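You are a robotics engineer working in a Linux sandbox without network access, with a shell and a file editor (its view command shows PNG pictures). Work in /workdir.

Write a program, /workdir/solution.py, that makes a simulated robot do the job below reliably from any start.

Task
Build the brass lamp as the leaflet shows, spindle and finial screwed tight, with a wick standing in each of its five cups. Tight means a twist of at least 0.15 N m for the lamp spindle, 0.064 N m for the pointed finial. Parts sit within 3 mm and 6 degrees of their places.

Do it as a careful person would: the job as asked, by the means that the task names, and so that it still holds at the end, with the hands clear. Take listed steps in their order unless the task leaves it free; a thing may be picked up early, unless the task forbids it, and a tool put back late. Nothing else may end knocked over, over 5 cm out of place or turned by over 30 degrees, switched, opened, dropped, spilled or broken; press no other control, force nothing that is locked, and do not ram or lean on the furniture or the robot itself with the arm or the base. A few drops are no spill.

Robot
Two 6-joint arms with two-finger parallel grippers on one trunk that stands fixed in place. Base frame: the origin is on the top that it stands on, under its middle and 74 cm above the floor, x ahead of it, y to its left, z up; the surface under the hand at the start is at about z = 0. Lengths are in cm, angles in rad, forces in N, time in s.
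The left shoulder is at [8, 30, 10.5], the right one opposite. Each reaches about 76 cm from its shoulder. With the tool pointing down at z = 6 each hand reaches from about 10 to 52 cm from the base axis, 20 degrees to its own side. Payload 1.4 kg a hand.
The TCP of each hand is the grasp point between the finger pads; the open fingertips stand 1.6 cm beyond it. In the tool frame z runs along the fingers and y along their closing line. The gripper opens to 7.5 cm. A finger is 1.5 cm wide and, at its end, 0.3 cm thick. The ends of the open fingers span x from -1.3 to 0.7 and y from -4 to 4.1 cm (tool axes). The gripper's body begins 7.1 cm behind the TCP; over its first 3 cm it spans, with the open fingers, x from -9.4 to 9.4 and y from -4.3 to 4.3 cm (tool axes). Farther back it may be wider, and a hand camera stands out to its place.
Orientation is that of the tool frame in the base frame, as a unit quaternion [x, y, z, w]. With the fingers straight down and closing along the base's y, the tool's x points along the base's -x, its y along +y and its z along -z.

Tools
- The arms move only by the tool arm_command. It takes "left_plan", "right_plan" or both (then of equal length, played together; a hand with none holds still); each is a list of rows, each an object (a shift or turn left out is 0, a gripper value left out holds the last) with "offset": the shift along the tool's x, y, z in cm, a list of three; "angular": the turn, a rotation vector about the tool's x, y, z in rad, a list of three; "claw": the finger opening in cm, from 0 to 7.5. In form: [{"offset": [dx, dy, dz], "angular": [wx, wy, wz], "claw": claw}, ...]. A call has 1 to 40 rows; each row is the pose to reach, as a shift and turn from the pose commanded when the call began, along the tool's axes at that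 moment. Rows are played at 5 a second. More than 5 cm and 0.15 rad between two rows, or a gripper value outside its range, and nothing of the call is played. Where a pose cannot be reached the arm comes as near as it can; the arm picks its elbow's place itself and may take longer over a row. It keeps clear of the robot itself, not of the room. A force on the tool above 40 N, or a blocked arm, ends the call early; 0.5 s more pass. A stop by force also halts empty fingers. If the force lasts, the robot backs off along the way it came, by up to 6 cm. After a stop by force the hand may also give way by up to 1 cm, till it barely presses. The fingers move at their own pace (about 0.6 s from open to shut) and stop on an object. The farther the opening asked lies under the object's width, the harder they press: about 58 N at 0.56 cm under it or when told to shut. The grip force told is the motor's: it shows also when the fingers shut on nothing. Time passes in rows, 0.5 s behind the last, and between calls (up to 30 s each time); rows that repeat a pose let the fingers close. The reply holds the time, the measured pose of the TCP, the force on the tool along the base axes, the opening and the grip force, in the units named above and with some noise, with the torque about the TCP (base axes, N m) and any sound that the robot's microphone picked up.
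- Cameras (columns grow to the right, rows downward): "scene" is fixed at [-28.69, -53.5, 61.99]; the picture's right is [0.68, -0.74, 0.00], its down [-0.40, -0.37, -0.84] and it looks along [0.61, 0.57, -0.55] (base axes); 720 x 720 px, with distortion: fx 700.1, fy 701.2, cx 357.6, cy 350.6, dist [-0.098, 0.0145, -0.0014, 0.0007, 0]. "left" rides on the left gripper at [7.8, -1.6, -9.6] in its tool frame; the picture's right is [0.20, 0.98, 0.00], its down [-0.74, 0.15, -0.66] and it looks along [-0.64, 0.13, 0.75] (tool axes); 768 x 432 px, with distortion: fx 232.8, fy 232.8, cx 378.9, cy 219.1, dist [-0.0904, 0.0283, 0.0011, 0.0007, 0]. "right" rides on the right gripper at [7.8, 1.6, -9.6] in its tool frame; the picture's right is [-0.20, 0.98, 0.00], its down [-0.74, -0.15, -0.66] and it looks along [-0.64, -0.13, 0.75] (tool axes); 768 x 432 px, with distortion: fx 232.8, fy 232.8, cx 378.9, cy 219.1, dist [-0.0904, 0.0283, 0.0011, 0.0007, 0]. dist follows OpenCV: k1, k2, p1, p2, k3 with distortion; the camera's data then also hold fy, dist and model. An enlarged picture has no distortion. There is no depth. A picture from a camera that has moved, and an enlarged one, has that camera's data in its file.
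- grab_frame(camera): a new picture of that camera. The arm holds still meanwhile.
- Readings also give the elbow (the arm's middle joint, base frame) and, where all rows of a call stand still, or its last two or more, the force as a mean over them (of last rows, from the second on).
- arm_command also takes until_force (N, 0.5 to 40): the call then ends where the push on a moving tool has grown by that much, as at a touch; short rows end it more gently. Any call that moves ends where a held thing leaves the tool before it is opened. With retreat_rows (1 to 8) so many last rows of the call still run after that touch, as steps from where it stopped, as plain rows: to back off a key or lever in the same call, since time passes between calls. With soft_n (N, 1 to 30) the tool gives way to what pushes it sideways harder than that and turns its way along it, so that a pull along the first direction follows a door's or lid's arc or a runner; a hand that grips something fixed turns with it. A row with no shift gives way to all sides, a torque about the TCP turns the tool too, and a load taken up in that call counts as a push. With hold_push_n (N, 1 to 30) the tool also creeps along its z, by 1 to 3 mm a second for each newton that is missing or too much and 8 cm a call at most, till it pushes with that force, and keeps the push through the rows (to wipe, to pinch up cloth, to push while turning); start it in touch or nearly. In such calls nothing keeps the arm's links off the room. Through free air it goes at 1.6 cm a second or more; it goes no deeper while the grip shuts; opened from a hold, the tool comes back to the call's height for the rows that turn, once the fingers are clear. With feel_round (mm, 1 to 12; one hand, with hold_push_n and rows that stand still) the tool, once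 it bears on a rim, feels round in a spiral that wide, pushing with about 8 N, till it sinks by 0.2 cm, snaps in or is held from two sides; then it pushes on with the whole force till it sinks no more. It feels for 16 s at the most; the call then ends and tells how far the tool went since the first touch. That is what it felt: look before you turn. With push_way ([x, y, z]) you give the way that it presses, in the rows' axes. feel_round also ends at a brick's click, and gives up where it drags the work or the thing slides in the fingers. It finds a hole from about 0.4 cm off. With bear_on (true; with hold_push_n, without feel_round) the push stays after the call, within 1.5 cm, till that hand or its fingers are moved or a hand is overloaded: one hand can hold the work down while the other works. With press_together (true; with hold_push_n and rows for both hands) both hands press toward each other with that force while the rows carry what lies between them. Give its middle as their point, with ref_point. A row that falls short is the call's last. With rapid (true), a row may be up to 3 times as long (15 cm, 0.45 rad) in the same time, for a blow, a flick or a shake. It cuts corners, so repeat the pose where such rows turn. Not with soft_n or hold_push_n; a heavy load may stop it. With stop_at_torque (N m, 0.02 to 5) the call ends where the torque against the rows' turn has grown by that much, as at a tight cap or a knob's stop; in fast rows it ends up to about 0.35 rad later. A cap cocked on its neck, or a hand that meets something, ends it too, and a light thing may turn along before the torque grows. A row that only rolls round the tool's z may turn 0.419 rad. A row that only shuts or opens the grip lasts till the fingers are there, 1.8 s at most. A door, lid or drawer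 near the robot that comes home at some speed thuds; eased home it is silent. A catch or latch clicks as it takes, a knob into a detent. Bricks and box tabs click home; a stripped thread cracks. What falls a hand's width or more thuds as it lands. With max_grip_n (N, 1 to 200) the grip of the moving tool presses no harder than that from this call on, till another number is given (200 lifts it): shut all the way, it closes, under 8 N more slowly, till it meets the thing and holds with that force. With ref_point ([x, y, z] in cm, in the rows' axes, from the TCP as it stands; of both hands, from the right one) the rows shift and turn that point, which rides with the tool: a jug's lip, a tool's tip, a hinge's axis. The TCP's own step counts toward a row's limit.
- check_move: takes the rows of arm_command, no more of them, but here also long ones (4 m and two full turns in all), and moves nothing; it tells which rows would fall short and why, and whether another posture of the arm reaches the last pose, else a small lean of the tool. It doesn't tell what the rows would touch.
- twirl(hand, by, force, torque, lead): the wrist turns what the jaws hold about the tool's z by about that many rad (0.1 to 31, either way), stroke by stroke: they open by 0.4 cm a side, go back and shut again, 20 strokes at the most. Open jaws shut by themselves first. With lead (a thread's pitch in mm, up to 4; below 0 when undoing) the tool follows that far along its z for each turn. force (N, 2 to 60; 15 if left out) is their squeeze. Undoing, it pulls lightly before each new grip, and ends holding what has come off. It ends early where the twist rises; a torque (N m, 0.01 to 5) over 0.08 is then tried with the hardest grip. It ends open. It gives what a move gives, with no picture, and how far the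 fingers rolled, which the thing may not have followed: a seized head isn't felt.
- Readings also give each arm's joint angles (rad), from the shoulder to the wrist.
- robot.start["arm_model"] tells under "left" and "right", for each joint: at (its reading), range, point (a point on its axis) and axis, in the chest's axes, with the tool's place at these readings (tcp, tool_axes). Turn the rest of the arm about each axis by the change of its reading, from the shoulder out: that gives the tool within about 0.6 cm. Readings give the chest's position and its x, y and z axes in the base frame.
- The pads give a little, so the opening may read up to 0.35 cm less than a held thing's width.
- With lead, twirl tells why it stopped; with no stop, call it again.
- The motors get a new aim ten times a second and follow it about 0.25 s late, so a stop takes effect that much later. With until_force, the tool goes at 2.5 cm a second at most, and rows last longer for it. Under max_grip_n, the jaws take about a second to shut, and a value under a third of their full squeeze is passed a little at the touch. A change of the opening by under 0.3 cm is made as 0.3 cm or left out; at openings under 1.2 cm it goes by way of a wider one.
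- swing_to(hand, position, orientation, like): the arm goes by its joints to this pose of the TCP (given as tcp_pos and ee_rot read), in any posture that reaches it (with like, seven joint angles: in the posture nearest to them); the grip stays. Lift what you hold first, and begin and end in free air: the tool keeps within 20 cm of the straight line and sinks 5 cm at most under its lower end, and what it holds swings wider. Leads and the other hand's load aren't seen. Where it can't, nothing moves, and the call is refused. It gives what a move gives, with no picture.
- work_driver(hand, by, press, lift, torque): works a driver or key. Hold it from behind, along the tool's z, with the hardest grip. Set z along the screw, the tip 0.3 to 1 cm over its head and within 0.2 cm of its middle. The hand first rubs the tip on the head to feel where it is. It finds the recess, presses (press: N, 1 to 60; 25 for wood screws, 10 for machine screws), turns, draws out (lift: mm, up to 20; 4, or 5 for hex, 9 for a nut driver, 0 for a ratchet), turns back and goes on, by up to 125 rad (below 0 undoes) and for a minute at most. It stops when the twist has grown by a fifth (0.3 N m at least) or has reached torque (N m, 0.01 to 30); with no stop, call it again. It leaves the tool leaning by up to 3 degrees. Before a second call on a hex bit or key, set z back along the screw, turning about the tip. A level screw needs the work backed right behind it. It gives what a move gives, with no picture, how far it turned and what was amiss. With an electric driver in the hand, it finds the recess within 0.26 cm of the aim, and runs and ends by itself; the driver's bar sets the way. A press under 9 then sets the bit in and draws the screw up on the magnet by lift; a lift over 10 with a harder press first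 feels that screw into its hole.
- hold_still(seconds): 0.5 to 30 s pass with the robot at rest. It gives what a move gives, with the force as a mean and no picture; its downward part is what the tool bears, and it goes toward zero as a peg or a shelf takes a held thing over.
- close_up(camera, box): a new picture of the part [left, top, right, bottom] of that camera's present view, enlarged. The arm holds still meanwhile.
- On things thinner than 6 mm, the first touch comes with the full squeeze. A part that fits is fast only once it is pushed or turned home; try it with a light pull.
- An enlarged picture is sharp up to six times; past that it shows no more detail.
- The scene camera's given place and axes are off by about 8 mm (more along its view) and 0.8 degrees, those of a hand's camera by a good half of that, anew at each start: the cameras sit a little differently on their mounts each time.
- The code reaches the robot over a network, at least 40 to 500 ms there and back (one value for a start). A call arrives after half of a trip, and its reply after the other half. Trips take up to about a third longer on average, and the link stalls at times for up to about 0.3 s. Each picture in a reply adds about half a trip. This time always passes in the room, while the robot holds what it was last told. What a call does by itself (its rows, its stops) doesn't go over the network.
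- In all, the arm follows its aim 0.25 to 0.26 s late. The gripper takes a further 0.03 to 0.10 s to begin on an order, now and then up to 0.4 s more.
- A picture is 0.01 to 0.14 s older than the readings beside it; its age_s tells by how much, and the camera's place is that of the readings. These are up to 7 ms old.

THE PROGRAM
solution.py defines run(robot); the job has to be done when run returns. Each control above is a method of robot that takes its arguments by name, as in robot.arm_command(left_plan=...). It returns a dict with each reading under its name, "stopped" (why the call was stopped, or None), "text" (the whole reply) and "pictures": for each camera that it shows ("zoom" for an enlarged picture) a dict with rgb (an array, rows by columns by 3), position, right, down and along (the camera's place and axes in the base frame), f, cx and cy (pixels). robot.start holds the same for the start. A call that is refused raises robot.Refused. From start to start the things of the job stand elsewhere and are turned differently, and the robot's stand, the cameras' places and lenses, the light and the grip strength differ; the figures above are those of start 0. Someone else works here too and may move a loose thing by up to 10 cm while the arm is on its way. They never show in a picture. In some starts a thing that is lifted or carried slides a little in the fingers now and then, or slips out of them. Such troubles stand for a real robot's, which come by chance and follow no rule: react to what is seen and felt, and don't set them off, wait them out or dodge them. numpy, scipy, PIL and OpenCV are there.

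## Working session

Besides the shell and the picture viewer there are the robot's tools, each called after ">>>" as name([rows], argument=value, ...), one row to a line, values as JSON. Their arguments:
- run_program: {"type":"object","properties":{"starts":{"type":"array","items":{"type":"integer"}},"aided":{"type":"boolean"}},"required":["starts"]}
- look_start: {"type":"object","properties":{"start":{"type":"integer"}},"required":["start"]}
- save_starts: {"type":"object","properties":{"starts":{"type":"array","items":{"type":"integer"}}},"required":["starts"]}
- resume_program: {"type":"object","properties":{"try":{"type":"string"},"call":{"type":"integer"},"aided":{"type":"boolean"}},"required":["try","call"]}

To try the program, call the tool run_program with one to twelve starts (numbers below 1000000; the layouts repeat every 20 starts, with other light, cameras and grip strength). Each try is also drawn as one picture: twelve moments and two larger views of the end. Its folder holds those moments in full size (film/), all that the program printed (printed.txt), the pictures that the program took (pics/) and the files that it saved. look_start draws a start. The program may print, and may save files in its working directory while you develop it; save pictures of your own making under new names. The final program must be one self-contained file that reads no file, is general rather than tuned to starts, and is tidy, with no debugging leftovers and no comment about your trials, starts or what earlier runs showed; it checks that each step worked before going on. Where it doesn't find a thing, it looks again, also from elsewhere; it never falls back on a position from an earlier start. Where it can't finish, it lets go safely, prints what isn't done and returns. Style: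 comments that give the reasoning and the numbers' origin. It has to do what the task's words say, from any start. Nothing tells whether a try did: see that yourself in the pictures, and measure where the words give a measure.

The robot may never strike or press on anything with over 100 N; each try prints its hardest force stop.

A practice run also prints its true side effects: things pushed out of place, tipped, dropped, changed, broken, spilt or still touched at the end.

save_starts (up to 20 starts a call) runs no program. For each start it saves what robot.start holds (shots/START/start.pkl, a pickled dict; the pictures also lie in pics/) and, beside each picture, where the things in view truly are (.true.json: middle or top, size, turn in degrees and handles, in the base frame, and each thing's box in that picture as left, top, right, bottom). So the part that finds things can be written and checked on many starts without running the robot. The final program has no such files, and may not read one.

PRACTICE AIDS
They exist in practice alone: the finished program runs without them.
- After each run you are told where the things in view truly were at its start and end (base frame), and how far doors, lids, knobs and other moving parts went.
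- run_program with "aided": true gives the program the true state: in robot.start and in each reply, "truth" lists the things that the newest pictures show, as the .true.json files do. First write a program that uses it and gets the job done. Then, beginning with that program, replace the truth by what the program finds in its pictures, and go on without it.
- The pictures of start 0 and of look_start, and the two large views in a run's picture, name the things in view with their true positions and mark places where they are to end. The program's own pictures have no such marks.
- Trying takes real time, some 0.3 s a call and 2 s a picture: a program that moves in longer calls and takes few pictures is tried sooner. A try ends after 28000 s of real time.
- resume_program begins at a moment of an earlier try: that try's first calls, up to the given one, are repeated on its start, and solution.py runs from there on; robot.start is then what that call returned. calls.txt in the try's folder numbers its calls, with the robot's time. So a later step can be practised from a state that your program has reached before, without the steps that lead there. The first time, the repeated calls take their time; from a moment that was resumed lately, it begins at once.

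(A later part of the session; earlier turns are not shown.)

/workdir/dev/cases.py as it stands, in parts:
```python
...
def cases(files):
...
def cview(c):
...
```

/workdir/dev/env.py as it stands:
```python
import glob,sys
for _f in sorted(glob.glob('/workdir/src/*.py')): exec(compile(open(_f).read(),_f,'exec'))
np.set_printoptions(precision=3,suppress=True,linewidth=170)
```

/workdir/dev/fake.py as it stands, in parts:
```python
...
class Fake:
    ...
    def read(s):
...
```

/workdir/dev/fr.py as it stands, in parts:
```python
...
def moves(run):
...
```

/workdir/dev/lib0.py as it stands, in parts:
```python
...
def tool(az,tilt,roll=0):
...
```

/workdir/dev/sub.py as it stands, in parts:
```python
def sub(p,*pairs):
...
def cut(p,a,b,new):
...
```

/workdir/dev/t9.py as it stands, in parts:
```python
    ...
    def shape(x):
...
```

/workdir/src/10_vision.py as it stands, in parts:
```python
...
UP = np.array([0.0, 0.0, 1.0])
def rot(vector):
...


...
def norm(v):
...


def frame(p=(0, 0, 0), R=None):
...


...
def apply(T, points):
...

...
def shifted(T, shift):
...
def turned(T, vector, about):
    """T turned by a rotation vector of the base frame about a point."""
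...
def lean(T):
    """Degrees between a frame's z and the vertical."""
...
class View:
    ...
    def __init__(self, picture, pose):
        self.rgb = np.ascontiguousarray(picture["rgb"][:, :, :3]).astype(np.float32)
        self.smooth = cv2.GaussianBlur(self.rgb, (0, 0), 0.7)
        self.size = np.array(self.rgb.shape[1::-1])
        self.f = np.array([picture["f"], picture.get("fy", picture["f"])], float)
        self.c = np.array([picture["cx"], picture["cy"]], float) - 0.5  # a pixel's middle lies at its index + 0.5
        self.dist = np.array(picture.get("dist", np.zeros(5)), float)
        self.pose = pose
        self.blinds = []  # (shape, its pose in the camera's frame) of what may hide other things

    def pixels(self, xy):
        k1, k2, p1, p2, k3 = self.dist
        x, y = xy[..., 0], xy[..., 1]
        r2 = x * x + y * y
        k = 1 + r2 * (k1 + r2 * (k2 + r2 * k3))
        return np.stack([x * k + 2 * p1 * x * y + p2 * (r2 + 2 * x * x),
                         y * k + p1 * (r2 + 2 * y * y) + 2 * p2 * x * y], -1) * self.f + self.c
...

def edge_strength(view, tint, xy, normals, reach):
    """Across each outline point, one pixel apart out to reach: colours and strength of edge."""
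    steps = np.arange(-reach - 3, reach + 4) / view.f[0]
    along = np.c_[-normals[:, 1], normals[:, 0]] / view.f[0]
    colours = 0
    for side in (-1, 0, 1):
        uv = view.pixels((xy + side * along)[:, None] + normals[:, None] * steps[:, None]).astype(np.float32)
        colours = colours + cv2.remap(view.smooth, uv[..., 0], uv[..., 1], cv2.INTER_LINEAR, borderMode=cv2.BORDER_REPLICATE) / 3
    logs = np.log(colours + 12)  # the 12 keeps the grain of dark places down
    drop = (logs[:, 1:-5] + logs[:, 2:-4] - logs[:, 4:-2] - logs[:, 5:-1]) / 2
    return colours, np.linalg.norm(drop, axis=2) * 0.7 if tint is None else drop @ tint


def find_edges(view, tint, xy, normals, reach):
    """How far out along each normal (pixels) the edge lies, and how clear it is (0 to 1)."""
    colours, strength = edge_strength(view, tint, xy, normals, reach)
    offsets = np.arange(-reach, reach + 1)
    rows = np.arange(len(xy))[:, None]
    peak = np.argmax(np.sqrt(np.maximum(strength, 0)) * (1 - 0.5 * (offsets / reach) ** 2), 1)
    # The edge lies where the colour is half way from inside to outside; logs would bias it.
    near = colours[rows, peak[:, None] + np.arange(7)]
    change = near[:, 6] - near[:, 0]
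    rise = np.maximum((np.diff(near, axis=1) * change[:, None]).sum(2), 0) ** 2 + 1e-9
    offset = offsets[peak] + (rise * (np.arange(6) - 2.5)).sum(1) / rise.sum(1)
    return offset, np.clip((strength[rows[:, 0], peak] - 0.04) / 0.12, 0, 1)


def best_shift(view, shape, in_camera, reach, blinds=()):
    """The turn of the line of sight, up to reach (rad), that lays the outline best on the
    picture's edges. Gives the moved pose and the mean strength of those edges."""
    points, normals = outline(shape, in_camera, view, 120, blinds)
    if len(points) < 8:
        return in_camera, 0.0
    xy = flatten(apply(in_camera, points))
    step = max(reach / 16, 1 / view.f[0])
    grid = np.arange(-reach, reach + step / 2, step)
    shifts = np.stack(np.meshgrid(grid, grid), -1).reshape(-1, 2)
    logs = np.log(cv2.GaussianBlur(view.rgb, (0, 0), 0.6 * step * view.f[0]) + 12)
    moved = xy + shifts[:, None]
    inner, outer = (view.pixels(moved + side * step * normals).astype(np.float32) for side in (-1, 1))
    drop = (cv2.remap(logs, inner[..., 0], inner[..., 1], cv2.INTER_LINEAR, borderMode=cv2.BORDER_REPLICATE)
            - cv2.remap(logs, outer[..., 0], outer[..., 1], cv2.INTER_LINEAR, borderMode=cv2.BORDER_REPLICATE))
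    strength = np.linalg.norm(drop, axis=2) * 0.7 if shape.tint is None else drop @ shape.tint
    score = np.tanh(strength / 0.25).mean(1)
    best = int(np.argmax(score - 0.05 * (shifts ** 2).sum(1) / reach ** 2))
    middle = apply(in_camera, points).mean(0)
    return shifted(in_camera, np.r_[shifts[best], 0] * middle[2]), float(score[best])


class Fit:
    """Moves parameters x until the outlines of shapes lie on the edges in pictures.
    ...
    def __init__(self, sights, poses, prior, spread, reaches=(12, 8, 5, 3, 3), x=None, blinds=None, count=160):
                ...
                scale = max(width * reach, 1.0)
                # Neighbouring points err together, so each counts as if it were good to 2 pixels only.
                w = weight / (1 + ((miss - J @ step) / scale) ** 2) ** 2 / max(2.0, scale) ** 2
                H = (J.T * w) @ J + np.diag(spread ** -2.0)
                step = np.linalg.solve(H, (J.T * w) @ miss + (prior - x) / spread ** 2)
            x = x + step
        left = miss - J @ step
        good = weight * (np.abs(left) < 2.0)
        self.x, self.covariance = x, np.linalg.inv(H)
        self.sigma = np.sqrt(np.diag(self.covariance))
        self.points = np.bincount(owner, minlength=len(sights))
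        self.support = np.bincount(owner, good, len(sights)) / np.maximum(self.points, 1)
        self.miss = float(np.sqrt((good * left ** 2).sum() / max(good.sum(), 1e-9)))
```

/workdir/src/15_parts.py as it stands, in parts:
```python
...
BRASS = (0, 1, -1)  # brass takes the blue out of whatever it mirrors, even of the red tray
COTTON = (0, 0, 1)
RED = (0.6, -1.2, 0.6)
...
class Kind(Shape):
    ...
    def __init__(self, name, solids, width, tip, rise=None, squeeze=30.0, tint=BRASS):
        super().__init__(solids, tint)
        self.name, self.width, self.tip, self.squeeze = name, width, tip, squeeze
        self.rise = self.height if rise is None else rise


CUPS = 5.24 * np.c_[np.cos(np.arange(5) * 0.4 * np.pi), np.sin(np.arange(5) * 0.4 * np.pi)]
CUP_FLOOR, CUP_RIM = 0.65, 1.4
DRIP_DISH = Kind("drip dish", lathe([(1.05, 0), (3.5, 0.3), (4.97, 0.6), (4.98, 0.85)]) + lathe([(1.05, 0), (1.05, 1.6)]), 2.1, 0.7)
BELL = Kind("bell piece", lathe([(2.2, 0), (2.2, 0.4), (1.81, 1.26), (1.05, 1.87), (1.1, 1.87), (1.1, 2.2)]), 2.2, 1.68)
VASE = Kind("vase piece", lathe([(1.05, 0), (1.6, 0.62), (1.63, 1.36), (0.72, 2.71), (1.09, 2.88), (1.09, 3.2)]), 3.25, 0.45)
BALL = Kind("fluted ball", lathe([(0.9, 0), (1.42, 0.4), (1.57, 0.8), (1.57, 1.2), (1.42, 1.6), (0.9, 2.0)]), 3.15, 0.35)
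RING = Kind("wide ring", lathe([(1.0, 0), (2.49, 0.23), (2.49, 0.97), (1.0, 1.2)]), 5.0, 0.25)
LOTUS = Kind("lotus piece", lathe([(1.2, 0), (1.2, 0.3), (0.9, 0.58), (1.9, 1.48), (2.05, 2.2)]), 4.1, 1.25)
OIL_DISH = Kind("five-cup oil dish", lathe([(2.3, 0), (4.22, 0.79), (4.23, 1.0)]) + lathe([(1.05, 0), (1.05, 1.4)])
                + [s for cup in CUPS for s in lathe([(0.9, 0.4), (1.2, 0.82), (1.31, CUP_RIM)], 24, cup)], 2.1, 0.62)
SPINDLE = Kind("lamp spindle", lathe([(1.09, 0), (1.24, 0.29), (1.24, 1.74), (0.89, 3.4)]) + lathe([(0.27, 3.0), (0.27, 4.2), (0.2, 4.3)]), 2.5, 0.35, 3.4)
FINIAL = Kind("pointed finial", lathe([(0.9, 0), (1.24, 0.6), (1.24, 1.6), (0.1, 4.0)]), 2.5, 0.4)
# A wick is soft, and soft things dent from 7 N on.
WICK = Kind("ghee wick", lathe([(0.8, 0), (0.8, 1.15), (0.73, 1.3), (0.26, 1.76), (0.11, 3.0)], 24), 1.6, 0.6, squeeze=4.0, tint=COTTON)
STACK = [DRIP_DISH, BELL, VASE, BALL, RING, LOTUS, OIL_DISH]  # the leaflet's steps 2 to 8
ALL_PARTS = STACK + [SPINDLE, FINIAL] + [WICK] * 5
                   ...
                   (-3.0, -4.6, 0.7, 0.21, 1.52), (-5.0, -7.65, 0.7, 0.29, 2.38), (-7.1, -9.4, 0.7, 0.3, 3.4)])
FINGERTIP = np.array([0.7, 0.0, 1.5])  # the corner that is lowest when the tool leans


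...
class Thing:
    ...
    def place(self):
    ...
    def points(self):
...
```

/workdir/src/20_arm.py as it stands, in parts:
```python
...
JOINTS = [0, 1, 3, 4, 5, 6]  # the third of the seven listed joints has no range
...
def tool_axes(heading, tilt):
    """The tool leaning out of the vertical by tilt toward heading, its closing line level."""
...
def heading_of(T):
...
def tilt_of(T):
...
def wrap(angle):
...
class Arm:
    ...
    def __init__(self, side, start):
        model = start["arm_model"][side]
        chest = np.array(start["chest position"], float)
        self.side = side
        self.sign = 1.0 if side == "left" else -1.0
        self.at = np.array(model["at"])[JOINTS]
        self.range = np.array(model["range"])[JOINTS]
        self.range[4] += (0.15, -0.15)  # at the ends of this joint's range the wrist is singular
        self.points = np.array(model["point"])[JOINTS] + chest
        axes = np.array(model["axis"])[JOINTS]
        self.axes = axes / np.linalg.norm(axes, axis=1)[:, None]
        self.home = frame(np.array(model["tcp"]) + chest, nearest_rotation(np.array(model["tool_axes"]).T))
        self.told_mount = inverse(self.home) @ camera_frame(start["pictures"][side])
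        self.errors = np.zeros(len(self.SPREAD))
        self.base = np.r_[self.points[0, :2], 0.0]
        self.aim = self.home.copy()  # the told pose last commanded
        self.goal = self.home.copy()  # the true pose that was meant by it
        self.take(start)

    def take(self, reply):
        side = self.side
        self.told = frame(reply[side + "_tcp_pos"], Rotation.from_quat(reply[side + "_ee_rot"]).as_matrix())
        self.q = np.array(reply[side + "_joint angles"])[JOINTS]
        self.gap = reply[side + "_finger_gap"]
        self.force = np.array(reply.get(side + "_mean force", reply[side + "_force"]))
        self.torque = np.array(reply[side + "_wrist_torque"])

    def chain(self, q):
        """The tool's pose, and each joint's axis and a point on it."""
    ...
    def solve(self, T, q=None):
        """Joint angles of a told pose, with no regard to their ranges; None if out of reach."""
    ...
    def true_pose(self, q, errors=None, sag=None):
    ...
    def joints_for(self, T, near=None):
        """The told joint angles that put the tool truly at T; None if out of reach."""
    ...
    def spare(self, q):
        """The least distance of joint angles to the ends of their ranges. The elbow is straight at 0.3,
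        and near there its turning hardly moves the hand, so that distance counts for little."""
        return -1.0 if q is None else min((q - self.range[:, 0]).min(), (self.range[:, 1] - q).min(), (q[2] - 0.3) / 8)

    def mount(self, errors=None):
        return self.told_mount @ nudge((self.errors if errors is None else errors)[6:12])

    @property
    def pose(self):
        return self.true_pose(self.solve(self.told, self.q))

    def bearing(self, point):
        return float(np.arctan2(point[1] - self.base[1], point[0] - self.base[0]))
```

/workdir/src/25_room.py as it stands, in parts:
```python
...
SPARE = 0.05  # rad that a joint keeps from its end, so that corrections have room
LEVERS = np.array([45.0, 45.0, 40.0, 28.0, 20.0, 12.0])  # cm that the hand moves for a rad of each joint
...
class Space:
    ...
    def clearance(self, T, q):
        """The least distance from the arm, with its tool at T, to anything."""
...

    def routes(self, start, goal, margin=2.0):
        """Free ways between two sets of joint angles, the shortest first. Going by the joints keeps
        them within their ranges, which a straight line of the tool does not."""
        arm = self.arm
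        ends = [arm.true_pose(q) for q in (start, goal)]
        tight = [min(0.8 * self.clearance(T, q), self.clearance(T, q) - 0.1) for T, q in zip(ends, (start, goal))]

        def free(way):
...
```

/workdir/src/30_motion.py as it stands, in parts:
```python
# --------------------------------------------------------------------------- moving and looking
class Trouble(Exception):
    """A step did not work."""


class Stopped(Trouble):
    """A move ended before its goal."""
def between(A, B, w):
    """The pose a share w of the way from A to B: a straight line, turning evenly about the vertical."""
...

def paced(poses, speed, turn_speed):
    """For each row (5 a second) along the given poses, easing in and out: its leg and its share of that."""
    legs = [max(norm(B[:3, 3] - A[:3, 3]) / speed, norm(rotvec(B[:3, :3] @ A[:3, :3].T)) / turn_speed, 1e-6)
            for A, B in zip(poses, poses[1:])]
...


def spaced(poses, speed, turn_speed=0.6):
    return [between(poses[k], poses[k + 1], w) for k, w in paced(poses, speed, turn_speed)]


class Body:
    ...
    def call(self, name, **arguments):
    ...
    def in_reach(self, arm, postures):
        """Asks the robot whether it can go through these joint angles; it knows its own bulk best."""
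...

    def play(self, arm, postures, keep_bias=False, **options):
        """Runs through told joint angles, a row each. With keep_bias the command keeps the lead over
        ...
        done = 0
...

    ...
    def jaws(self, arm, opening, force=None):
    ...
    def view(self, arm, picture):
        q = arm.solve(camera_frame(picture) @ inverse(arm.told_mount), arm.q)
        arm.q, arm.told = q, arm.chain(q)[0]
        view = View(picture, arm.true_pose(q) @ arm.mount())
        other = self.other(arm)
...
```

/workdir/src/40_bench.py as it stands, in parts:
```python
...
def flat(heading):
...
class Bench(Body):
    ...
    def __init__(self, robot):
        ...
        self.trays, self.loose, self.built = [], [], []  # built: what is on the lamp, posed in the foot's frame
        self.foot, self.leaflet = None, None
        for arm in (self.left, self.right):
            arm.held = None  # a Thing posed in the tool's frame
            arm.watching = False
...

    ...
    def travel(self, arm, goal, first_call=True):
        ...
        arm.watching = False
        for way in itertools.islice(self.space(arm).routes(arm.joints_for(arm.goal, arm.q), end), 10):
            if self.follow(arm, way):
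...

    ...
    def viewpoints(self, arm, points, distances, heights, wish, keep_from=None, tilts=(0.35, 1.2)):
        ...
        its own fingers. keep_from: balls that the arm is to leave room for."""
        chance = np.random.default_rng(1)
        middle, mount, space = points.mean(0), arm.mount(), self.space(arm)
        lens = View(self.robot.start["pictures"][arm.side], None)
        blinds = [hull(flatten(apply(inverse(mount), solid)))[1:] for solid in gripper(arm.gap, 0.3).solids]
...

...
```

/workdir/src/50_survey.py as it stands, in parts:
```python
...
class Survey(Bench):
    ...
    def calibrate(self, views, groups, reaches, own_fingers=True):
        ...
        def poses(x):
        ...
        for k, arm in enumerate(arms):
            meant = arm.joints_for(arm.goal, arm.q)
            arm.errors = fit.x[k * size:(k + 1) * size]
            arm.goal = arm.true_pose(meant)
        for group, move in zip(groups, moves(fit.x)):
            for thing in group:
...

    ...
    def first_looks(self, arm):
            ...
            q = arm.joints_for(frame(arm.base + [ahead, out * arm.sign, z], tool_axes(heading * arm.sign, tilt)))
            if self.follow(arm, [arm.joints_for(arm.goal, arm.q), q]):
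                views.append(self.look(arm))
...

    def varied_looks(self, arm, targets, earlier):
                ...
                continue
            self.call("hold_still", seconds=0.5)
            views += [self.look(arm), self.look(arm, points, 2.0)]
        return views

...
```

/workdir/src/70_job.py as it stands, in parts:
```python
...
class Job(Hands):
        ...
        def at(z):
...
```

View /tmp/m.png

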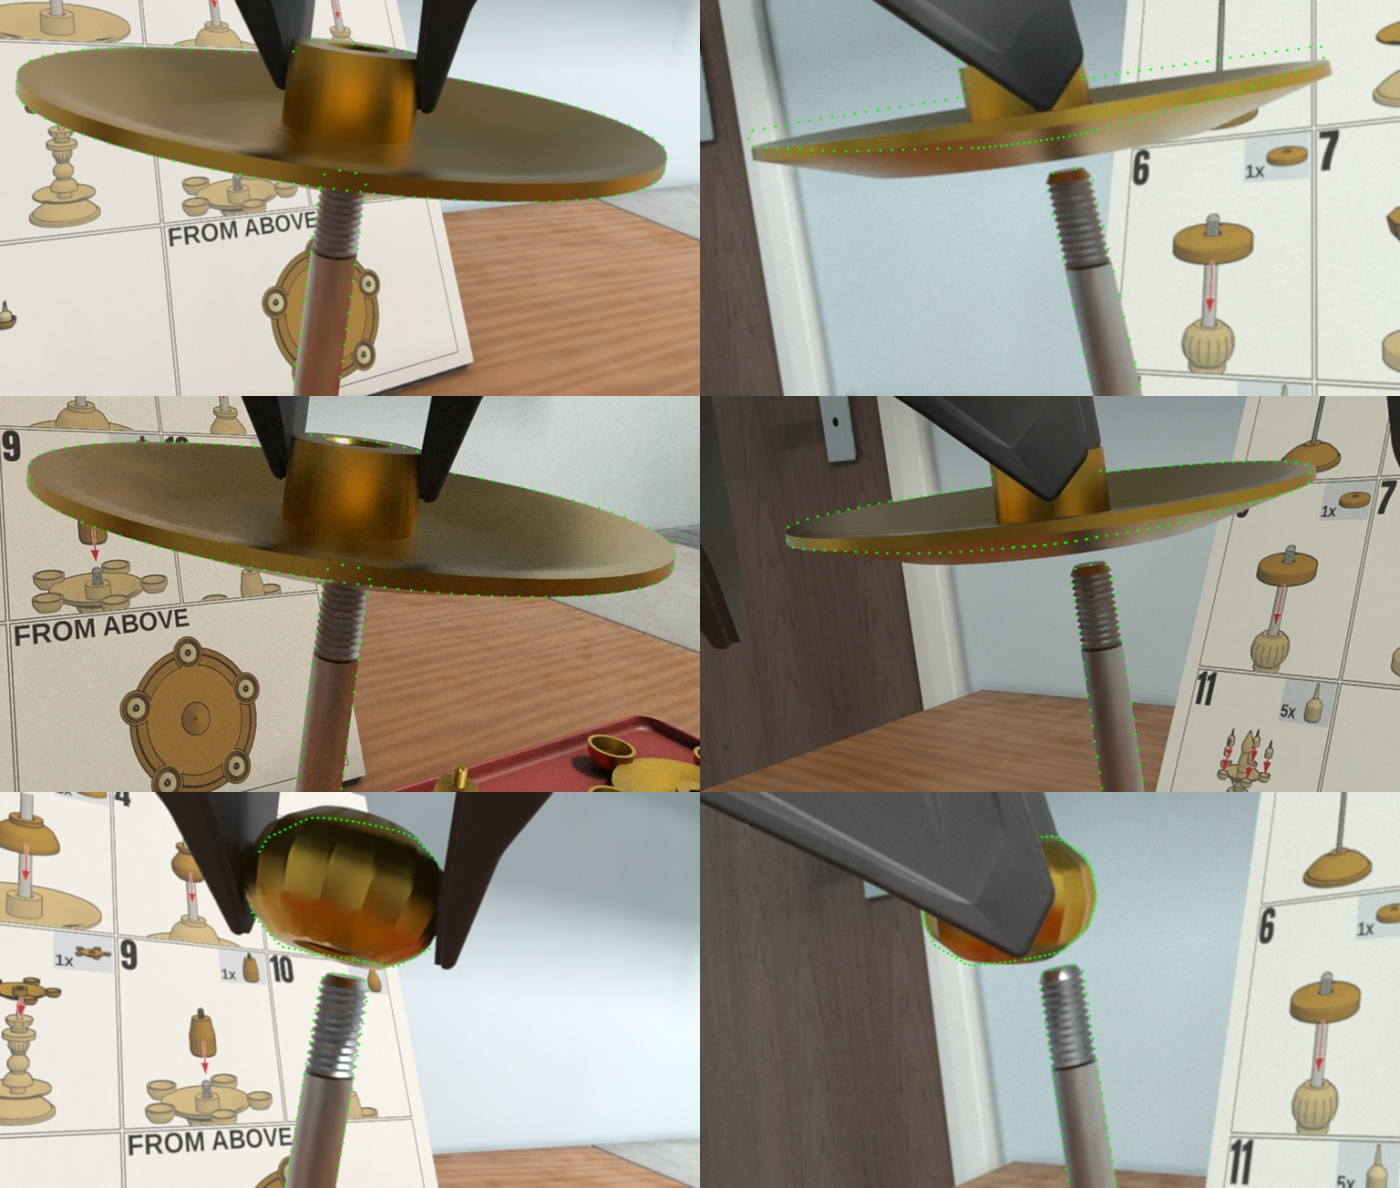

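```bash
cd /workdir; export OMP_NUM_THREADS=1; cat > dev/t13.py <<'E'
exec(open('/workdir/dev/cases.py').read())
import inspect
src=open('/workdir/src/10_vision.py').read(); i=src.index('def edge_strength'); j=src.index('def find_edges'); base=src[i:j]
C=[c for c in cases(sorted(glob.glob('/tmp/cases_*'))) if c['name'] not in('rod','foot')]
C=[c for k,c in enumerate(C) if c['support']<0.72 or k%3==0]
V=[cview(c) for c in C]; print(len(C))
for expr in sys.argv[1:]:
    exec(base.replace('else drop @ tint','else '+expr.replace('T','drop @ tint').replace('N','np.linalg.norm(drop, axis=2)')))
    rng=np.random.default_rng(0); res=[]
    for c,(v,s) in zip(C,V):
        mid=apply(c['pose'],s.middle)
        def fit(x0,prior):
            return Fit([(v,s)],lambda x:[shifted(turned(c['pose'],x[3:],mid),x[:3])],prior,[.3,.3,.15,.05,.05,.05],(20,14,10,7,5,4),x=x0)
        F=[fit(np.r_[d,0,0,0,0],np.zeros(6)) for d in ([0,0],[.2,.1],[-.1,.2],[-.15,-.2])]
        best=max(F,key=lambda f:f.support[0]); off=[norm((f.x-best.x)[:2]) for f in F]
        d=np.r_[flat(rng.uniform(0,6.3))[:2]*(1.2*s.radius+1),0,0,0,0]; far=fit(d,d)
        res.append((best.support[0],max(off),np.mean(np.array(off)>0.06),far.support[0]*(far.points[0]>40)))
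    r=np.array(res); print(expr,'support p5 %.2f p20 %.2f med %.2f | missed %.3f | false p50 %.2f p90 %.2f max %.2f'%(*np.percentile(r[:,0],[5,20,50]),r[:,2].mean(),*np.percentile(r[:,3],[50,90,100])),flush=True)
E
python3 dev/t13.py 'T' 'np.maximum(T,0.2*N)' 'np.maximum(T,0.4*N)' '0.7*N' & python3 dev/t13.py 'T+0.15*N' 'T+0.3*N' 'np.maximum(T,0)+0.15*N' 'np.maximum(T,0)+0.3*N'; wait
```

```text
84
T support p5 0.54 p20 0.63 med 0.79 | missed 0.089 | false p50 0.00 p90 0.09 max 0.20
84
T+0.15*N support p5 0.56 p20 0.70 med 0.89 | missed 0.101 | false p50 0.01 p90 0.14 max 0.34
np.maximum(T,0.2*N) support p5 0.55 p20 0.67 med 0.87 | missed 0.113 | false p50 0.02 p90 0.14 max 0.36
T+0.3*N support p5 0.60 p20 0.73 med 0.92 | missed 0.101 | false p50 0.03 p90 0.18 max 0.32
np.maximum(T,0.4*N) support p5 0.62 p20 0.73 med 0.91 | missed 0.137 | false p50 0.05 p90 0.22 max 0.42
np.maximum(T,0)+0.15*N support p5 0.56 p20 0.71 med 0.89 | missed 0.101 | false p50 0.02 p90 0.14 max 0.34
np.maximum(T,0)+0.3*N support p5 0.64 p20 0.76 med 0.92 | missed 0.110 | false p50 0.04 p90 0.20 max 0.38
0.7*N support p5 0.64 p20 0.74 med 0.92 | missed 0.131 | false p50 0.08 p90 0.26 max 0.38
```

```bash
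cd /workdir; export OMP_NUM_THREADS=1; sed -i 's/(20,14,10,7,5,4),x=x0/eval(os.environ["RE"]),x=x0/' dev/t13.py; RE="(40,28,18,12,8,5,4)" python3 dev/t13.py  'np.maximum(T,0)+0.3*N' 'T+0.3*N' & RE="(30,24,18,14,10,7,5,4)" python3 dev/t13.py  'np.maximum(T,0)+0.3*N' 'T+0.3*N'; wait
```

```text
84
np.maximum(T,0)+0.3*N support p5 0.64 p20 0.76 med 0.91 | missed 0.039 | false p50 0.07 p90 0.23 max 0.33
84
np.maximum(T,0)+0.3*N support p5 0.62 p20 0.74 med 0.91 | missed 0.060 | false p50 0.05 p90 0.23 max 0.35
T+0.3*N support p5 0.61 p20 0.73 med 0.91 | missed 0.036 | false p50 0.05 p90 0.20 max 0.37
T+0.3*N support p5 0.61 p20 0.72 med 0.91 | missed 0.060 | false p50 0.05 p90 0.20 max 0.36
```

```bash
cd /workdir; export OMP_NUM_THREADS=1; grep -n "STOP" runs/015_start0/notes.txt; python3 - <<'E'
__name__='x'
exec(open('/workdir/dev/fr.py').read())
o=moves('015_start0')['left']
np.set_printoptions(precision=1,suppress=True)
stops=[m['i'] for m in o if m['stopped']]; print(stops)
for a,b in zip([0]+stops,stops+[999]):
    M=[m for m in o if a<m['i']<b and m['later'] is not None and m['gap']>3.3]
    print(a,b,len(M),1e3*np.mean([m['qc']-m['later'] for m in M],0),1e3*np.std([m['qc']-m['later'] for m in M],0))
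L=pickle.load(open('/workdir/runs/015_start0/log.pkl','rb')); print(L[stops[0]-1][2]['text'][:400])
E
```

```text
13:146 206s STOP arm_command stopped in row 12 (left hand): the held thing left the tool; the commanded pose is now the
110:333 412s STOP arm_command stopped in row 5 (left hand): the held thing left the tool; the commanded pose is now the 
[146, 333]
0 146 18 [-2.1 -2.6  2.9 -6.7 -0.1  0.5] [ 4.5  5.6  5.7  7.9  8.  12.4]
146 333 24 [ 2.1 -3.   1.7  3.9  3.8  3.6] [ 2.7  5.   5.  10.2  6.4  7.9]
333 999 4 [-1.1 -1.7  4.7  1.  -1.2 -4.3] [5.2 5.2 6.1 8.  4.9 8.3]
time: 205.7
left_tcp_pos: [30.07, 4.06, 22.88]
left_ee_rot: [0.374, 0.833, -0.179, 0.365]
left_force: [-1.3, 0.1, -1.7]
left_wrist_torque: [-0.05, -0.02, 0.02]
left_finger_gap: 0.0
left_grasp_force: 43.9
left_joint angles: [0.796, -0.23, 0.0, 1.799, 0.735, 1.51, -0.021]
left_elbow: [3.2, 32.9, 36.19]
right_tcp_pos: [17.97, -3.7, 25.97]
right_ee_rot: [-0.447, 0.685, 0.321, 0.477]
right_force: [0.9,
```

```bash
cd /workdir; cat dev/fake.py dev/t11.py; cat dev/t10.py
```

```text
"""Kinematic stand-in for the robot: checks planning code without the simulator."""
import pickle,numpy as np
class Fake:
    class Refused(Exception): pass
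    def __init__(s,n,G):
        s.start=pickle.load(open(f'/workdir/shots/{n}/start.pkl','rb')); s.G=G
        s.arms={h:G['Arm'](h,s.start) for h in('left','right')}; s.T={h:a.home.copy() for h,a in s.arms.items()}; s.gap={h:7.5 for h in s.arms}; s.t=0; s.n=0
    def read(s):
        r={'stopped':None,'text':'','time':s.t}; s.n+=1
        for h,a in s.arms.items():
            a.q=a.solve(s.T[h],a.q); r.update({h+'_tcp_pos':s.T[h][:3,3],h+'_ee_rot':s.G['Rotation'].from_matrix(s.T[h][:3,:3]).as_quat(),h+'_joint angles':np.insert(a.q,2,0),h+'_finger_gap':s.gap[h],h+'_force':[0,0,0],h+'_wrist_torque':[0,0,0],h+'_grasp_force':0})
        return r
    def arm_command(s,**k):
        G=s.G
        for h in s.arms:
            rows=k.get(h+'_plan')
            if rows:
                assert len(rows)<=40; last=np.eye(4); s.t+=len(rows)*.2+.7
                for r in rows:
                    S=G['frame'](r.get('offset',[0,0,0]),G['rot'](r.get('angular',[0.,0,0])))
                    assert G['norm'](S[:3,3]-last[:3,3])<5 and G['norm'](G['rotvec'](S[:3,:3]@last[:3,:3].T))<.15,(G['norm'](S[:3,3]-last[:3,3]),G['norm'](G['rotvec'](S[:3,:3]@last[:3,:3].T))); last=S; s.arms[h].q=s.arms[h].solve(s.T[h]@S,s.arms[h].q)
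                    if 'claw' in r: s.gap[h]=r['claw'] if r['claw']>0 else s.gap[h]-1.6/len(rows)
                s.T[h]=s.T[h]@last
        return s.read()
    def check_move(s,**k): return {'stopped':None,'text':'every row is in reach'}
exec(open('/workdir/dev/env.py').read())
import time,json,traceback
exec(open('/workdir/dev/fake.py').read())
KINDS={k.name:k for k in ALL_PARTS}
def layout(n):
    import pickle
    T={}
    L=[t for f in glob.glob(f'/workdir/shots/{n}/pics/*.true.json') for t in (lambda j:j if isinstance(j,list) else j.get('things',j))(json.load(open(f)))]
    for f in glob.glob(f'/workdir/runs/01[34]_start{n}/log.pkl'): L+=[t for l in pickle.load(open(f,'rb')) for t in l[2].get('truth') or []]
    for t in L: T.setdefault((t['name'],tuple(np.round(np.array(t['centre'][:2])/1.5))),t)
    return list(T.values())
class J(Job):
    def survey(s):
        for t in layout(s.n):
            P=frame([*t['centre'][:2],0],rot(np.radians(t['yaw'])*UP))
            if t['name']=='red tray':
                y=(t['yaw']+45)%90-45; s.trays.append(Thing(TRAY,frame(P[:3,3],rot(np.radians(y)*UP))))
            elif t['name']=='lamp foot': s.foot=P
            elif t['name'] in KINDS and not any(u.shape is KINDS[t['name']] and norm(u.place[:2]-P[:2,3])<2 for u in s.loose): s.loose.append(Thing(KINDS[t['name']],shifted(P,.4*UP)))
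        s.leaflet=frame([max(t.place[0] for t in s.trays+[Thing(None,s.foot)])+13.5,3,0])
        for a in(s.left,s.right): s.play(a,[a.joints_for(T) for T in spaced([a.goal,frame(a.base+[18,3*a.sign,21],tool_axes(0,.55))],10)])
    def search(s,*a): pass
    def check_round(s,*a): pass
    def check_place(s,*a): pass
    def check_hold(s,*a): return 0
    def aim(s,arm,target,marks):
        if abs(target[2]-s.seat())<.01 and s.seat()>16: arm.held.pose=inverse(arm.pose)@frame(apply(s.foot,target)+.6*UP)
        return apply(s.foot,target)
    def inspect(s,arms,part,above=0,yaws=0): return np.array([0,0,above]),0
    def jaws(s,arm,o,f=None):
        super().jaws(arm,o,f)
        if o==0: s.robot.gap[arm.side]=arm.gap=min(arm.gap+1.6,9)-(1.1 if arm.goal[2,3]>15 else 1.6); arm.torque=np.array([0,0,(f-7)*.02])
    def stroke(s,arm,kind,place,tilt,headings,grip,advance):
        s.k=getattr(s,'k',0)+1
        if s.k%8==1: super().stroke(arm,kind,place,tilt,headings,grip,advance)
        return (grip-7)*.02
    def note(s,*w):
        if w[0] in('grasp',): s.out.append('%s %d/%d'%(w[1][:4],*w[2]))
        if w[0]=='sweep': s.out.append('sweep t%d %d'%(w[1][0],w[1][1]-w[1][2]))
        if w[0]=='watch': s.out.append('W')
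        if w[0]=='low': s.out.append('(%.1f)'%w[1])
        if w[0]=='TROUBLE': s.out.append('TROUBLE %s'%w[1])
    def bring(s,arm,place):
        h=super().bring(arm,place)
        if arm.held.shape is WICK: s.out.append('>%s%d'%(arm.side[0],np.degrees(h)))
        return h
for n in map(int,sys.argv[1:]):
    r=Fake(n,globals()); t=time.time(); j=J(r); j.n=n; j.out=[]
    try: j.build()
    except Trouble as e: j.out.append('FAIL %s'%e)
    print(n,'%.0fs sim %.0f'%(time.time()-t,r.t),' '.join(j.out),flush=True)
exec(open('/workdir/dev/rec.py').read())
import re
def prep(n):
    run=f'014_start{n}'; r=Rec(run); b=Survey(r); ns=int(re.search(r'NSURVEY (\d+)',open(f'/workdir/runs/{run}/printed.txt').read())[1])
    k=sum(len(l[3]) for l in r.log[:ns]); V=[recview(b,f) for f in r.frames]; V,H=V[:k],V[k:]
    for a in (b.left,b.right): b.find_tray([v for v in V[:12] if v.arm is a])
    b.find_foot(V[:12]); b.find_leaflet(V[:12]); b.adjust(V[:12],(14,10,6,4,3)); b.find_leaflet(V[:12]); b.loose=b.find_parts(V[:12],ALL_PARTS); b.adjust(V[:12],(4,3))
    b.adjust(V,(12,8,5,4)); b.loose=[]; b.refresh(V); b.loose=b.find_parts(V,ALL_PARTS)
    return r,b,V,H
def holdout(b,H):
    b.refresh(H); out=[]
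    for v in H:
        isrod=v.tool[2,3]>16
        t=b.lamp()[1] if isrod else min(b.loose,key=lambda t:norm(v.project(t.place+t.shape.middle)-v.size/2))
        if isrod: t=Thing(rod(14),t.pose)
        v.blinds=[bl for bl in v.blinds if bl[0].tint is not None]
        f=Fit([(v,t.shape)],lambda x:[shifted(inverse(v.pose)@t.pose,[x[0],x[1],0])],[0,0],[.5,.5],(30,20,10,7,5))
        out.append((isrod,v.arm.side,*f.x,f.support[0]))
    return out
def show(tag,b,r,H):
    o=holdout(b,H); P=np.array([x[2:4] for x in o if not x[0]]); Q=np.array([x[2:4] for x in o if x[0]])
    print('  %-10s'%tag,compare(b,r.truth),'| parts rms',np.sqrt((P**2).mean(0)).round(2),'rod',np.sqrt((Q**2).mean(0)).round(2),'max %.2f'%np.abs(Q).max(),'mountL',b.left.errors[6:9].round(2),'R',b.right.errors[6:9].round(2),'sag',b.left.errors[18].round(2),b.right.errors[18].round(2),flush=True)
if __name__=='__main__':
  for n in sys.argv[1:]:
    r,b,V,H=prep(n); S=np.sort(b.scores,1); print(n,'margin',(S[:9,-1]-S[:9,-2]).round(2),'wicks',S[9,-6:].round(2))
    b.adjust(V,(5,4,3)); show('all',b,r,H)
    Z=[v for v in V if v.zoom]; b.adjust(Z,(5,4,3)); show('zoom',b,r,H)
    g=[v.gap for v in V]
    for v in V: v.gap=0
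    b.adjust(V,(5,4,3)); show('nofing',b,r,H)
    b.adjust(Z,(5,4,3)); show('zoomnofing',b,r,H)
```

```bash
cd /workdir; cp -r src /tmp/src_015; python3 - <<'E'
import sys; sys.path.insert(0,'dev')
from sub import sub,cut
# ---- vision
sub('src/10_vision.py',
'''        self.blinds = []  # (shape, its pose in the camera's frame) of what may hide other things
''','''        self.blinds = []  # (shape, its pose in the camera's frame) of what may hide other things
        self.plain = 0.0  # the weight of edges that lack a thing's tint

    def contrast(self, drop, tint):
        """The strength of an edge across which log(R, G, B) drops by so much, from inside to outside."""
        size = np.linalg.norm(drop, axis=-1)
        return 0.7 * size if tint is None else np.maximum(drop @ tint, 0) + self.plain * size
''',
"return colours, np.linalg.norm(drop, axis=2) * 0.7 if tint is None else drop @ tint","return colours, view.contrast(drop, tint)",
"np.sqrt(np.maximum(strength, 0))","np.sqrt(strength)",
'''    strength = np.linalg.norm(drop, axis=2) * 0.7 if shape.tint is None else drop @ shape.tint
    score = np.tanh(strength / 0.25).mean(1)''','''    score = np.tanh(view.contrast(drop, shape.tint) / 0.25).mean(1)''',
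'''        self.x, self.covariance = x, np.linalg.inv(H)
        self.sigma = np.sqrt(np.diag(self.covariance))
''','''        self.x = x
''',
'''        self.miss = float(np.sqrt((good * left ** 2).sum() / max(good.sum(), 1e-9)))
''','''        self.share = float(good.sum() / max(len(good), 40))  # of all outlines; a few points prove nothing


def best_fit(fits, enough=0.85):
    """The best supported of several fits. A later one has to be clearly better than an earlier one."""
    best = None
    for fit in fits:
        if best is None or fit.share > best.share + 0.03:
            best = fit
        if best.share > enough:
            break
    return best


# In an enlarged picture a millimetre is about 10 pixels. The narrow search is the safer where
# things are as expected, the wide one finds them from 4 mm off.
NARROW, WIDE = (20, 14, 10, 7, 5, 4), (40, 28, 18, 12, 8, 5, 4)
''')
# ---- parts
sub('src/15_parts.py',"COTTON = (0, 0, 1)","COTTON = (-0.7, 0.3, 0.7)  # less red than tray, wood or brass, even in the hand's shadow",
'''        self.rise = self.height if rise is None else rise
''','''        self.rise = self.height if rise is None else rise
        widest = self.points[np.hypot(self.points[:, 0], self.points[:, 1]) > self.radius - 0.07, 2]
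        self.waist = 0.25 * widest.min() + 0.75 * widest.max()  # where it is gripped when it has fallen over
        hulls = [ConvexHull(s) for s in self.solids]
        self.centre = UP * np.average([s[:, 2].mean() for s in self.solids], weights=[h.volume for h in hulls])

    def resting(self, place, axes):
        """The pose, turned by axes, with its centre over a place and its lowest point at that height."""
        return frame(np.r_[(place - axes @ self.centre)[:2], place[2] - (self.points @ axes[2]).min()], axes)

    def leans(self):
        """The angles from upright at which it can lie still: those where its centre is lower than at the next."""
        angles = np.radians(np.arange(-3, 184, 3))
        heights = np.array([apply(self.resting(np.zeros(3), rot([0, a, 0])), self.centre)[2] for a in angles])
        still = [a for a, h, low in zip(angles[1:], heights[1:], np.minimum(heights[:-2], heights[2:])) if h < low]
        same_both_ways = np.allclose(np.sort(self.points[:, 2]), np.sort(self.height - self.points[:, 2]))
        return [a for a in still if a < 1.6 or not same_both_ways]
''',
'''FINGERTIP = np.array([0.7, 0.0, 1.5])  # the corner that is lowest when the tool leans
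''','''FINGERTIP = np.array([(0.7, 0.0, 1.5), (0.2, 0.0, 1.6), (-0.4, 0.0, 1.55)])  # its corners
PAD = np.array([0.05, 0.0, 0.95])  # the point that is laid on a part's axis
''',
'''    @property
    def points(self):
        return apply(self.pose, self.shape.points)
''','''    @property
    def points(self):
        return apply(self.pose, self.shape.points)

    @property
    def middle(self):
        return apply(self.pose, self.shape.middle)

    @property
    def upright(self):
        return lean(self.pose) < 12
''')
# ---- arm
sub('src/20_arm.py',
'''        self.aim = self.home.copy()  # the told pose last commanded
        self.goal = self.home.copy()  # the true pose that was meant by it
        self.take(start)
''','''        self.take(start)
        self.aim = self.home.copy()  # the told pose last commanded
        self.meant = self.at.copy()  # the joint angles that this command was to give
        self.bias = np.zeros(6)  # how far commands lead the joints, to make up for a load
''',
'''        self.q = np.array(reply[side + "_joint angles"])[JOINTS]
''','''        coarse = np.array(reply[side + "_joint angles"])[JOINTS]  # the pose is told more finely than these
        fine = self.solve(self.told, coarse)
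        self.q = coarse if fine is None else fine
''',
'''        return self.true_pose(self.solve(self.told, self.q))
''','''        return self.true_pose(self.q)

    @property
    def goal(self):
        return self.true_pose(self.meant)
''')
# ---- room
cut('src/25_room.py','    def routes(',None,'''    def routes(self, start, goal, chance, margin=2.0):
        """Free ways between two sets of joint angles, the plainest first. Going by the joints keeps
        them within their ranges, which a straight line of the tool does not."""
        arm = self.arm
        ends = [arm.true_pose(q) for q in (start, goal)]
        tight = [min(0.8 * self.clearance(T, q), self.clearance(T, q) - 0.1) for T, q in zip(ends, (start, goal))]

        def length(*way):
            return np.linalg.norm(np.diff(way, axis=0) * LEVERS, axis=1).sum()

        def clear(q):
            """Near an end that is itself close to something, less than the margin has to do."""
            T = arm.true_pose(q, sag=0.0)
            return self.clearance(T, q) >= min([margin] + [t + 0.2 * norm(T[:3, 3] - E[:3, 3]) - 0.3 for t, E in zip(tight, ends)])

        def steps(a, b):
            return list(np.linspace(a, b, int(np.abs((b - a) * LEVERS).sum() / 1.5) + 3)[1:])

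        def free(a, b):
            along = steps(a, b)
            return all(clear(q) for first in range(7) for q in along[first::7])

        def over(E, spread):
            """A posture somewhere above a pose, turned toward the arm's own direction."""
            p = E[:3, 3] + spread * np.r_[chance.normal(0, 5, 2), chance.uniform(2, 22)]
            heading = heading_of(E) + chance.uniform(0, 1) * min(spread, 1) * wrap(arm.bearing(p) - heading_of(E))
            q = arm.joints_for(frame(np.minimum(p, [99, 99, 34]), tool_axes(heading, tilt_of(E) + chance.normal(0, 0.15 * spread))))
            return None if q is None else np.clip(q, arm.range[:, 0] + 2 * SPARE, arm.range[:, 1] - 2 * SPARE)

        def shortened(way):
            if len(way) < 3:
                return way
            return way[:1] + shortened(way[next((k for k in range(len(way) - 1, 1, -1) if free(way[0], way[k])), 1):])

        if free(start, goal):
            yield [start, goal]
        firsts, lasts = ([q for q in (over(E, chance.uniform(0.3, 1)) for _ in range(16)) if q is not None] for E in ends)
        firsts, lasts = [q for q in firsts if free(start, q)], [q for q in lasts if free(q, goal)]
        ways = [([start, a, goal], (a, goal)) for a in firsts] + [([start, b, goal], (start, b)) for b in lasts]
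        ways += [([start, a, b, goal], (a, b)) for a in firsts for b in lasts]
        for way, untested in sorted(ways, key=lambda way: length(*way[0]))[:60]:
            if free(*untested):
                yield way
        # Last, two trees of free ways grow from the ends toward random postures till they meet.
        trees = [[start]] + [[start, a] for a in firsts], [[goal]] + [[goal, b] for b in lasts]
        for turn in range(300):
            aim, tips = over(ends[turn % 2], chance.uniform(0.2, 2.5)), []
            for tree in () if aim is None else trees[::1 if turn % 4 < 2 else -1]:
                way = min(tree, key=lambda way: length(way[-1], aim))
                reached = list(itertools.takewhile(clear, steps(way[-1], aim)))
                if len(reached) < 3:
                    break
                met, aim = norm(reached[-1] - aim) < 1e-9, reached[-1]
                tree.append(way + [aim])
                tips.append(tree[-1])
                if met and len(tips) == 2:
                    out, back = tips if tips[0][0] is start else tips[::-1]
                    yield shortened(out + back[-2::-1])
''')
# ---- motion
sub('src/30_motion.py','def spaced(poses, speed, turn_speed=0.6):\n    return [between(poses[k], poses[k + 1], w) for k, w in paced(poses, speed, turn_speed)]',
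'def spaced(poses, speed):\n    return [between(poses[k], poses[k + 1], w) for k, w in paced(poses, speed)]',
'def paced(poses, speed, turn_speed):','def paced(poses, speed):','/ turn_speed, 1e-6)','/ TURN_SPEED, 1e-6)',
'''class Trouble(Exception):''','''TURN_SPEED = 0.55  # rad/s; a row may turn by 0.15 rad, and STICK takes up the rest
STICK = np.array([1.0, 1.5, 1.5, 7.5, 8.5, 10.0]) / 1000  # rad by which friction keeps each joint behind its command


class Trouble(Exception):''')
cut('src/30_motion.py','    def play(','    def jaws(','''    def play(self, arm, postures, **options):
        """Runs through joint angles, a row each. Each joint's command leads it by what friction takes.
        Once the joints are there that lead is dropped, so that they have no cause to creep on."""
        way, last, commands = np.zeros(6), arm.meant, []
        for q in postures:
            way, last = np.clip(way + (q - last) / 0.002, -1, 1), q
            commands.append(q + arm.bias + way * STICK)
        commands = np.clip(commands + commands[-1:] * 2 + [last + arm.bias], arm.range[:, 0] + 0.01, arm.range[:, 1] - 0.01)
        told = [arm.chain(q)[0] for q in commands]
        while told:
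            rows = list(itertools.takewhile(lambda row: norm(row["angular"]) < 2.8, self.rows(arm.aim, told[:40])))
            reply = self.call("arm_command", **{arm.side + "_plan": rows}, **options)
            if reply["stopped"] or "out of reach" in reply["text"]:
                arm.aim, arm.meant, arm.bias = arm.told.copy(), arm.q, np.zeros(6)
                raise Stopped(reply["stopped"] or "the %s arm fell short" % arm.side)
            arm.aim, told = told[len(rows) - 1], told[len(rows):]
        arm.meant = last

    def move(self, arm, *poses, speed=10.0, **options):
        """Straight lines of the tool."""
        self.play(arm, self.postures(arm, spaced([arm.goal] + list(poses), speed)), **options)

    def withdraw(self, arm, *shifts):
        """Shifts the hand along a line of points, as far as its joints go."""
        postures, q = [], arm.q
        for T in spaced([arm.goal] + [shifted(arm.goal, shift) for shift in shifts], 5.0):
            q = arm.joints_for(T, q)
            if arm.spare(q) < 0.01:
                break
            postures.append(q)
        if postures:
            self.play(arm, postures)

    def follow(self, arm, way):
        """Straight lines of the joints. False, with nothing moved, if the robot is in its own way."""
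        fine = np.vstack([np.linspace(a, b, 12, endpoint=False) for a, b in zip(way, way[1:])] + [way[-1]])
        postures = [fine[k] + w * (fine[k + 1] - fine[k]) for k, w in paced([arm.chain(q)[0] for q in fine], 20.0)]
        if not self.in_reach(arm, postures):
            return False
        self.play(arm, postures)
        return True

    def correct(self, arm, target):
        """Goes to a pose, making up for what the joints have fallen short so far. For free air only."""
        arm.bias, arm.meant = np.clip(arm.bias + arm.meant - arm.q, -0.08, 0.08), arm.q
        self.move(arm, target, speed=4.0)

    def steer(self, arm, point, place, make_up=False):
        """Takes a point that rides with the tool to a place nearby, by the three big joints alone.
        They repeat to half a millimetre, whereas the wrist's friction is worth two or three."""
        T, axes, pivots = arm.chain(arm.meant)
        rates, now = np.cross(axes[:3], apply(T, point) - pivots[:3]).T, apply(arm.goal, point)
        if make_up:
            arm.bias = arm.bias + np.r_[np.linalg.solve(rates, now - apply(arm.pose, point)), 0, 0, 0]
        step, rows = np.r_[np.linalg.solve(rates, place - now), 0, 0, 0], int(norm(place - now) / 0.3) + 1
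        self.play(arm, [arm.meant + step * (k + 1) / rows for k in range(rows)])

    def trim(self, arm, point, place, within=0.07):
        """Steers a point till the readings have it at a place. For free air only."""
        for _ in range(4):
            if norm(apply(arm.pose, point) - place) < within:
                break
            self.steer(arm, point, place, True)

''')
sub('src/30_motion.py','''        arm.q, arm.told = q, arm.chain(q)[0]
''','')
sub('src/50_survey.py','''            meant = arm.joints_for(arm.goal, arm.q)
''','','''            arm.goal = arm.true_pose(meant)
''','','[arm.joints_for(arm.goal, arm.q), q]','[arm.meant, q]','''            self.call("hold_still", seconds=0.5)
''','')
sub('src/40_bench.py','routes(arm.joints_for(arm.goal, arm.q), end)','routes(arm.meant, end, self.chance)',
'''        self.foot, self.leaflet = None, None
''','''        self.foot, self.leaflet = None, None
        self.chance = np.random.default_rng(0)
''','''        chance = np.random.default_rng(1)
        middle, mount, space = points.mean(0), arm.mount(), self.space(arm)
''','''        chance, middle, mount, space = self.chance, points.mean(0), arm.mount(), self.space(arm)
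''')
E
cat > /tmp/a.py <<'E'
exec(open('/workdir/dev/env.py').read().replace("'/workdir/src/*.py'","'/workdir/src/[0-4]*.py'"))
for k in ALL_PARTS[:10]: print(k.name,round(k.waist,2),k.centre[2].round(2),np.degrees(k.leans()).round())
E
python3 /tmp/a.py
```

```text
drip dish 0.79 0.48 [  0. 180.]
bell piece 0.3 0.94 [  0. 129. 180.]
vase piece 1.18 1.34 [  0.  48. 105. 180.]
fluted ball 1.1 1.0 [ 0. 69. 90.]
wide ring 0.78 0.6 [ 0. 90.]
lotus piece 2.2 1.26 [  0.  63. 180.]
five-cup oil dish 1.4 0.7 [  0. 180.]
lamp spindle 1.38 1.41 [  0.  90. 180.]
pointed finial 1.35 1.55 [  0.  90. 114. 180.]
ghee wick 0.86 1.11 [  0.  90. 108. 180.]
```

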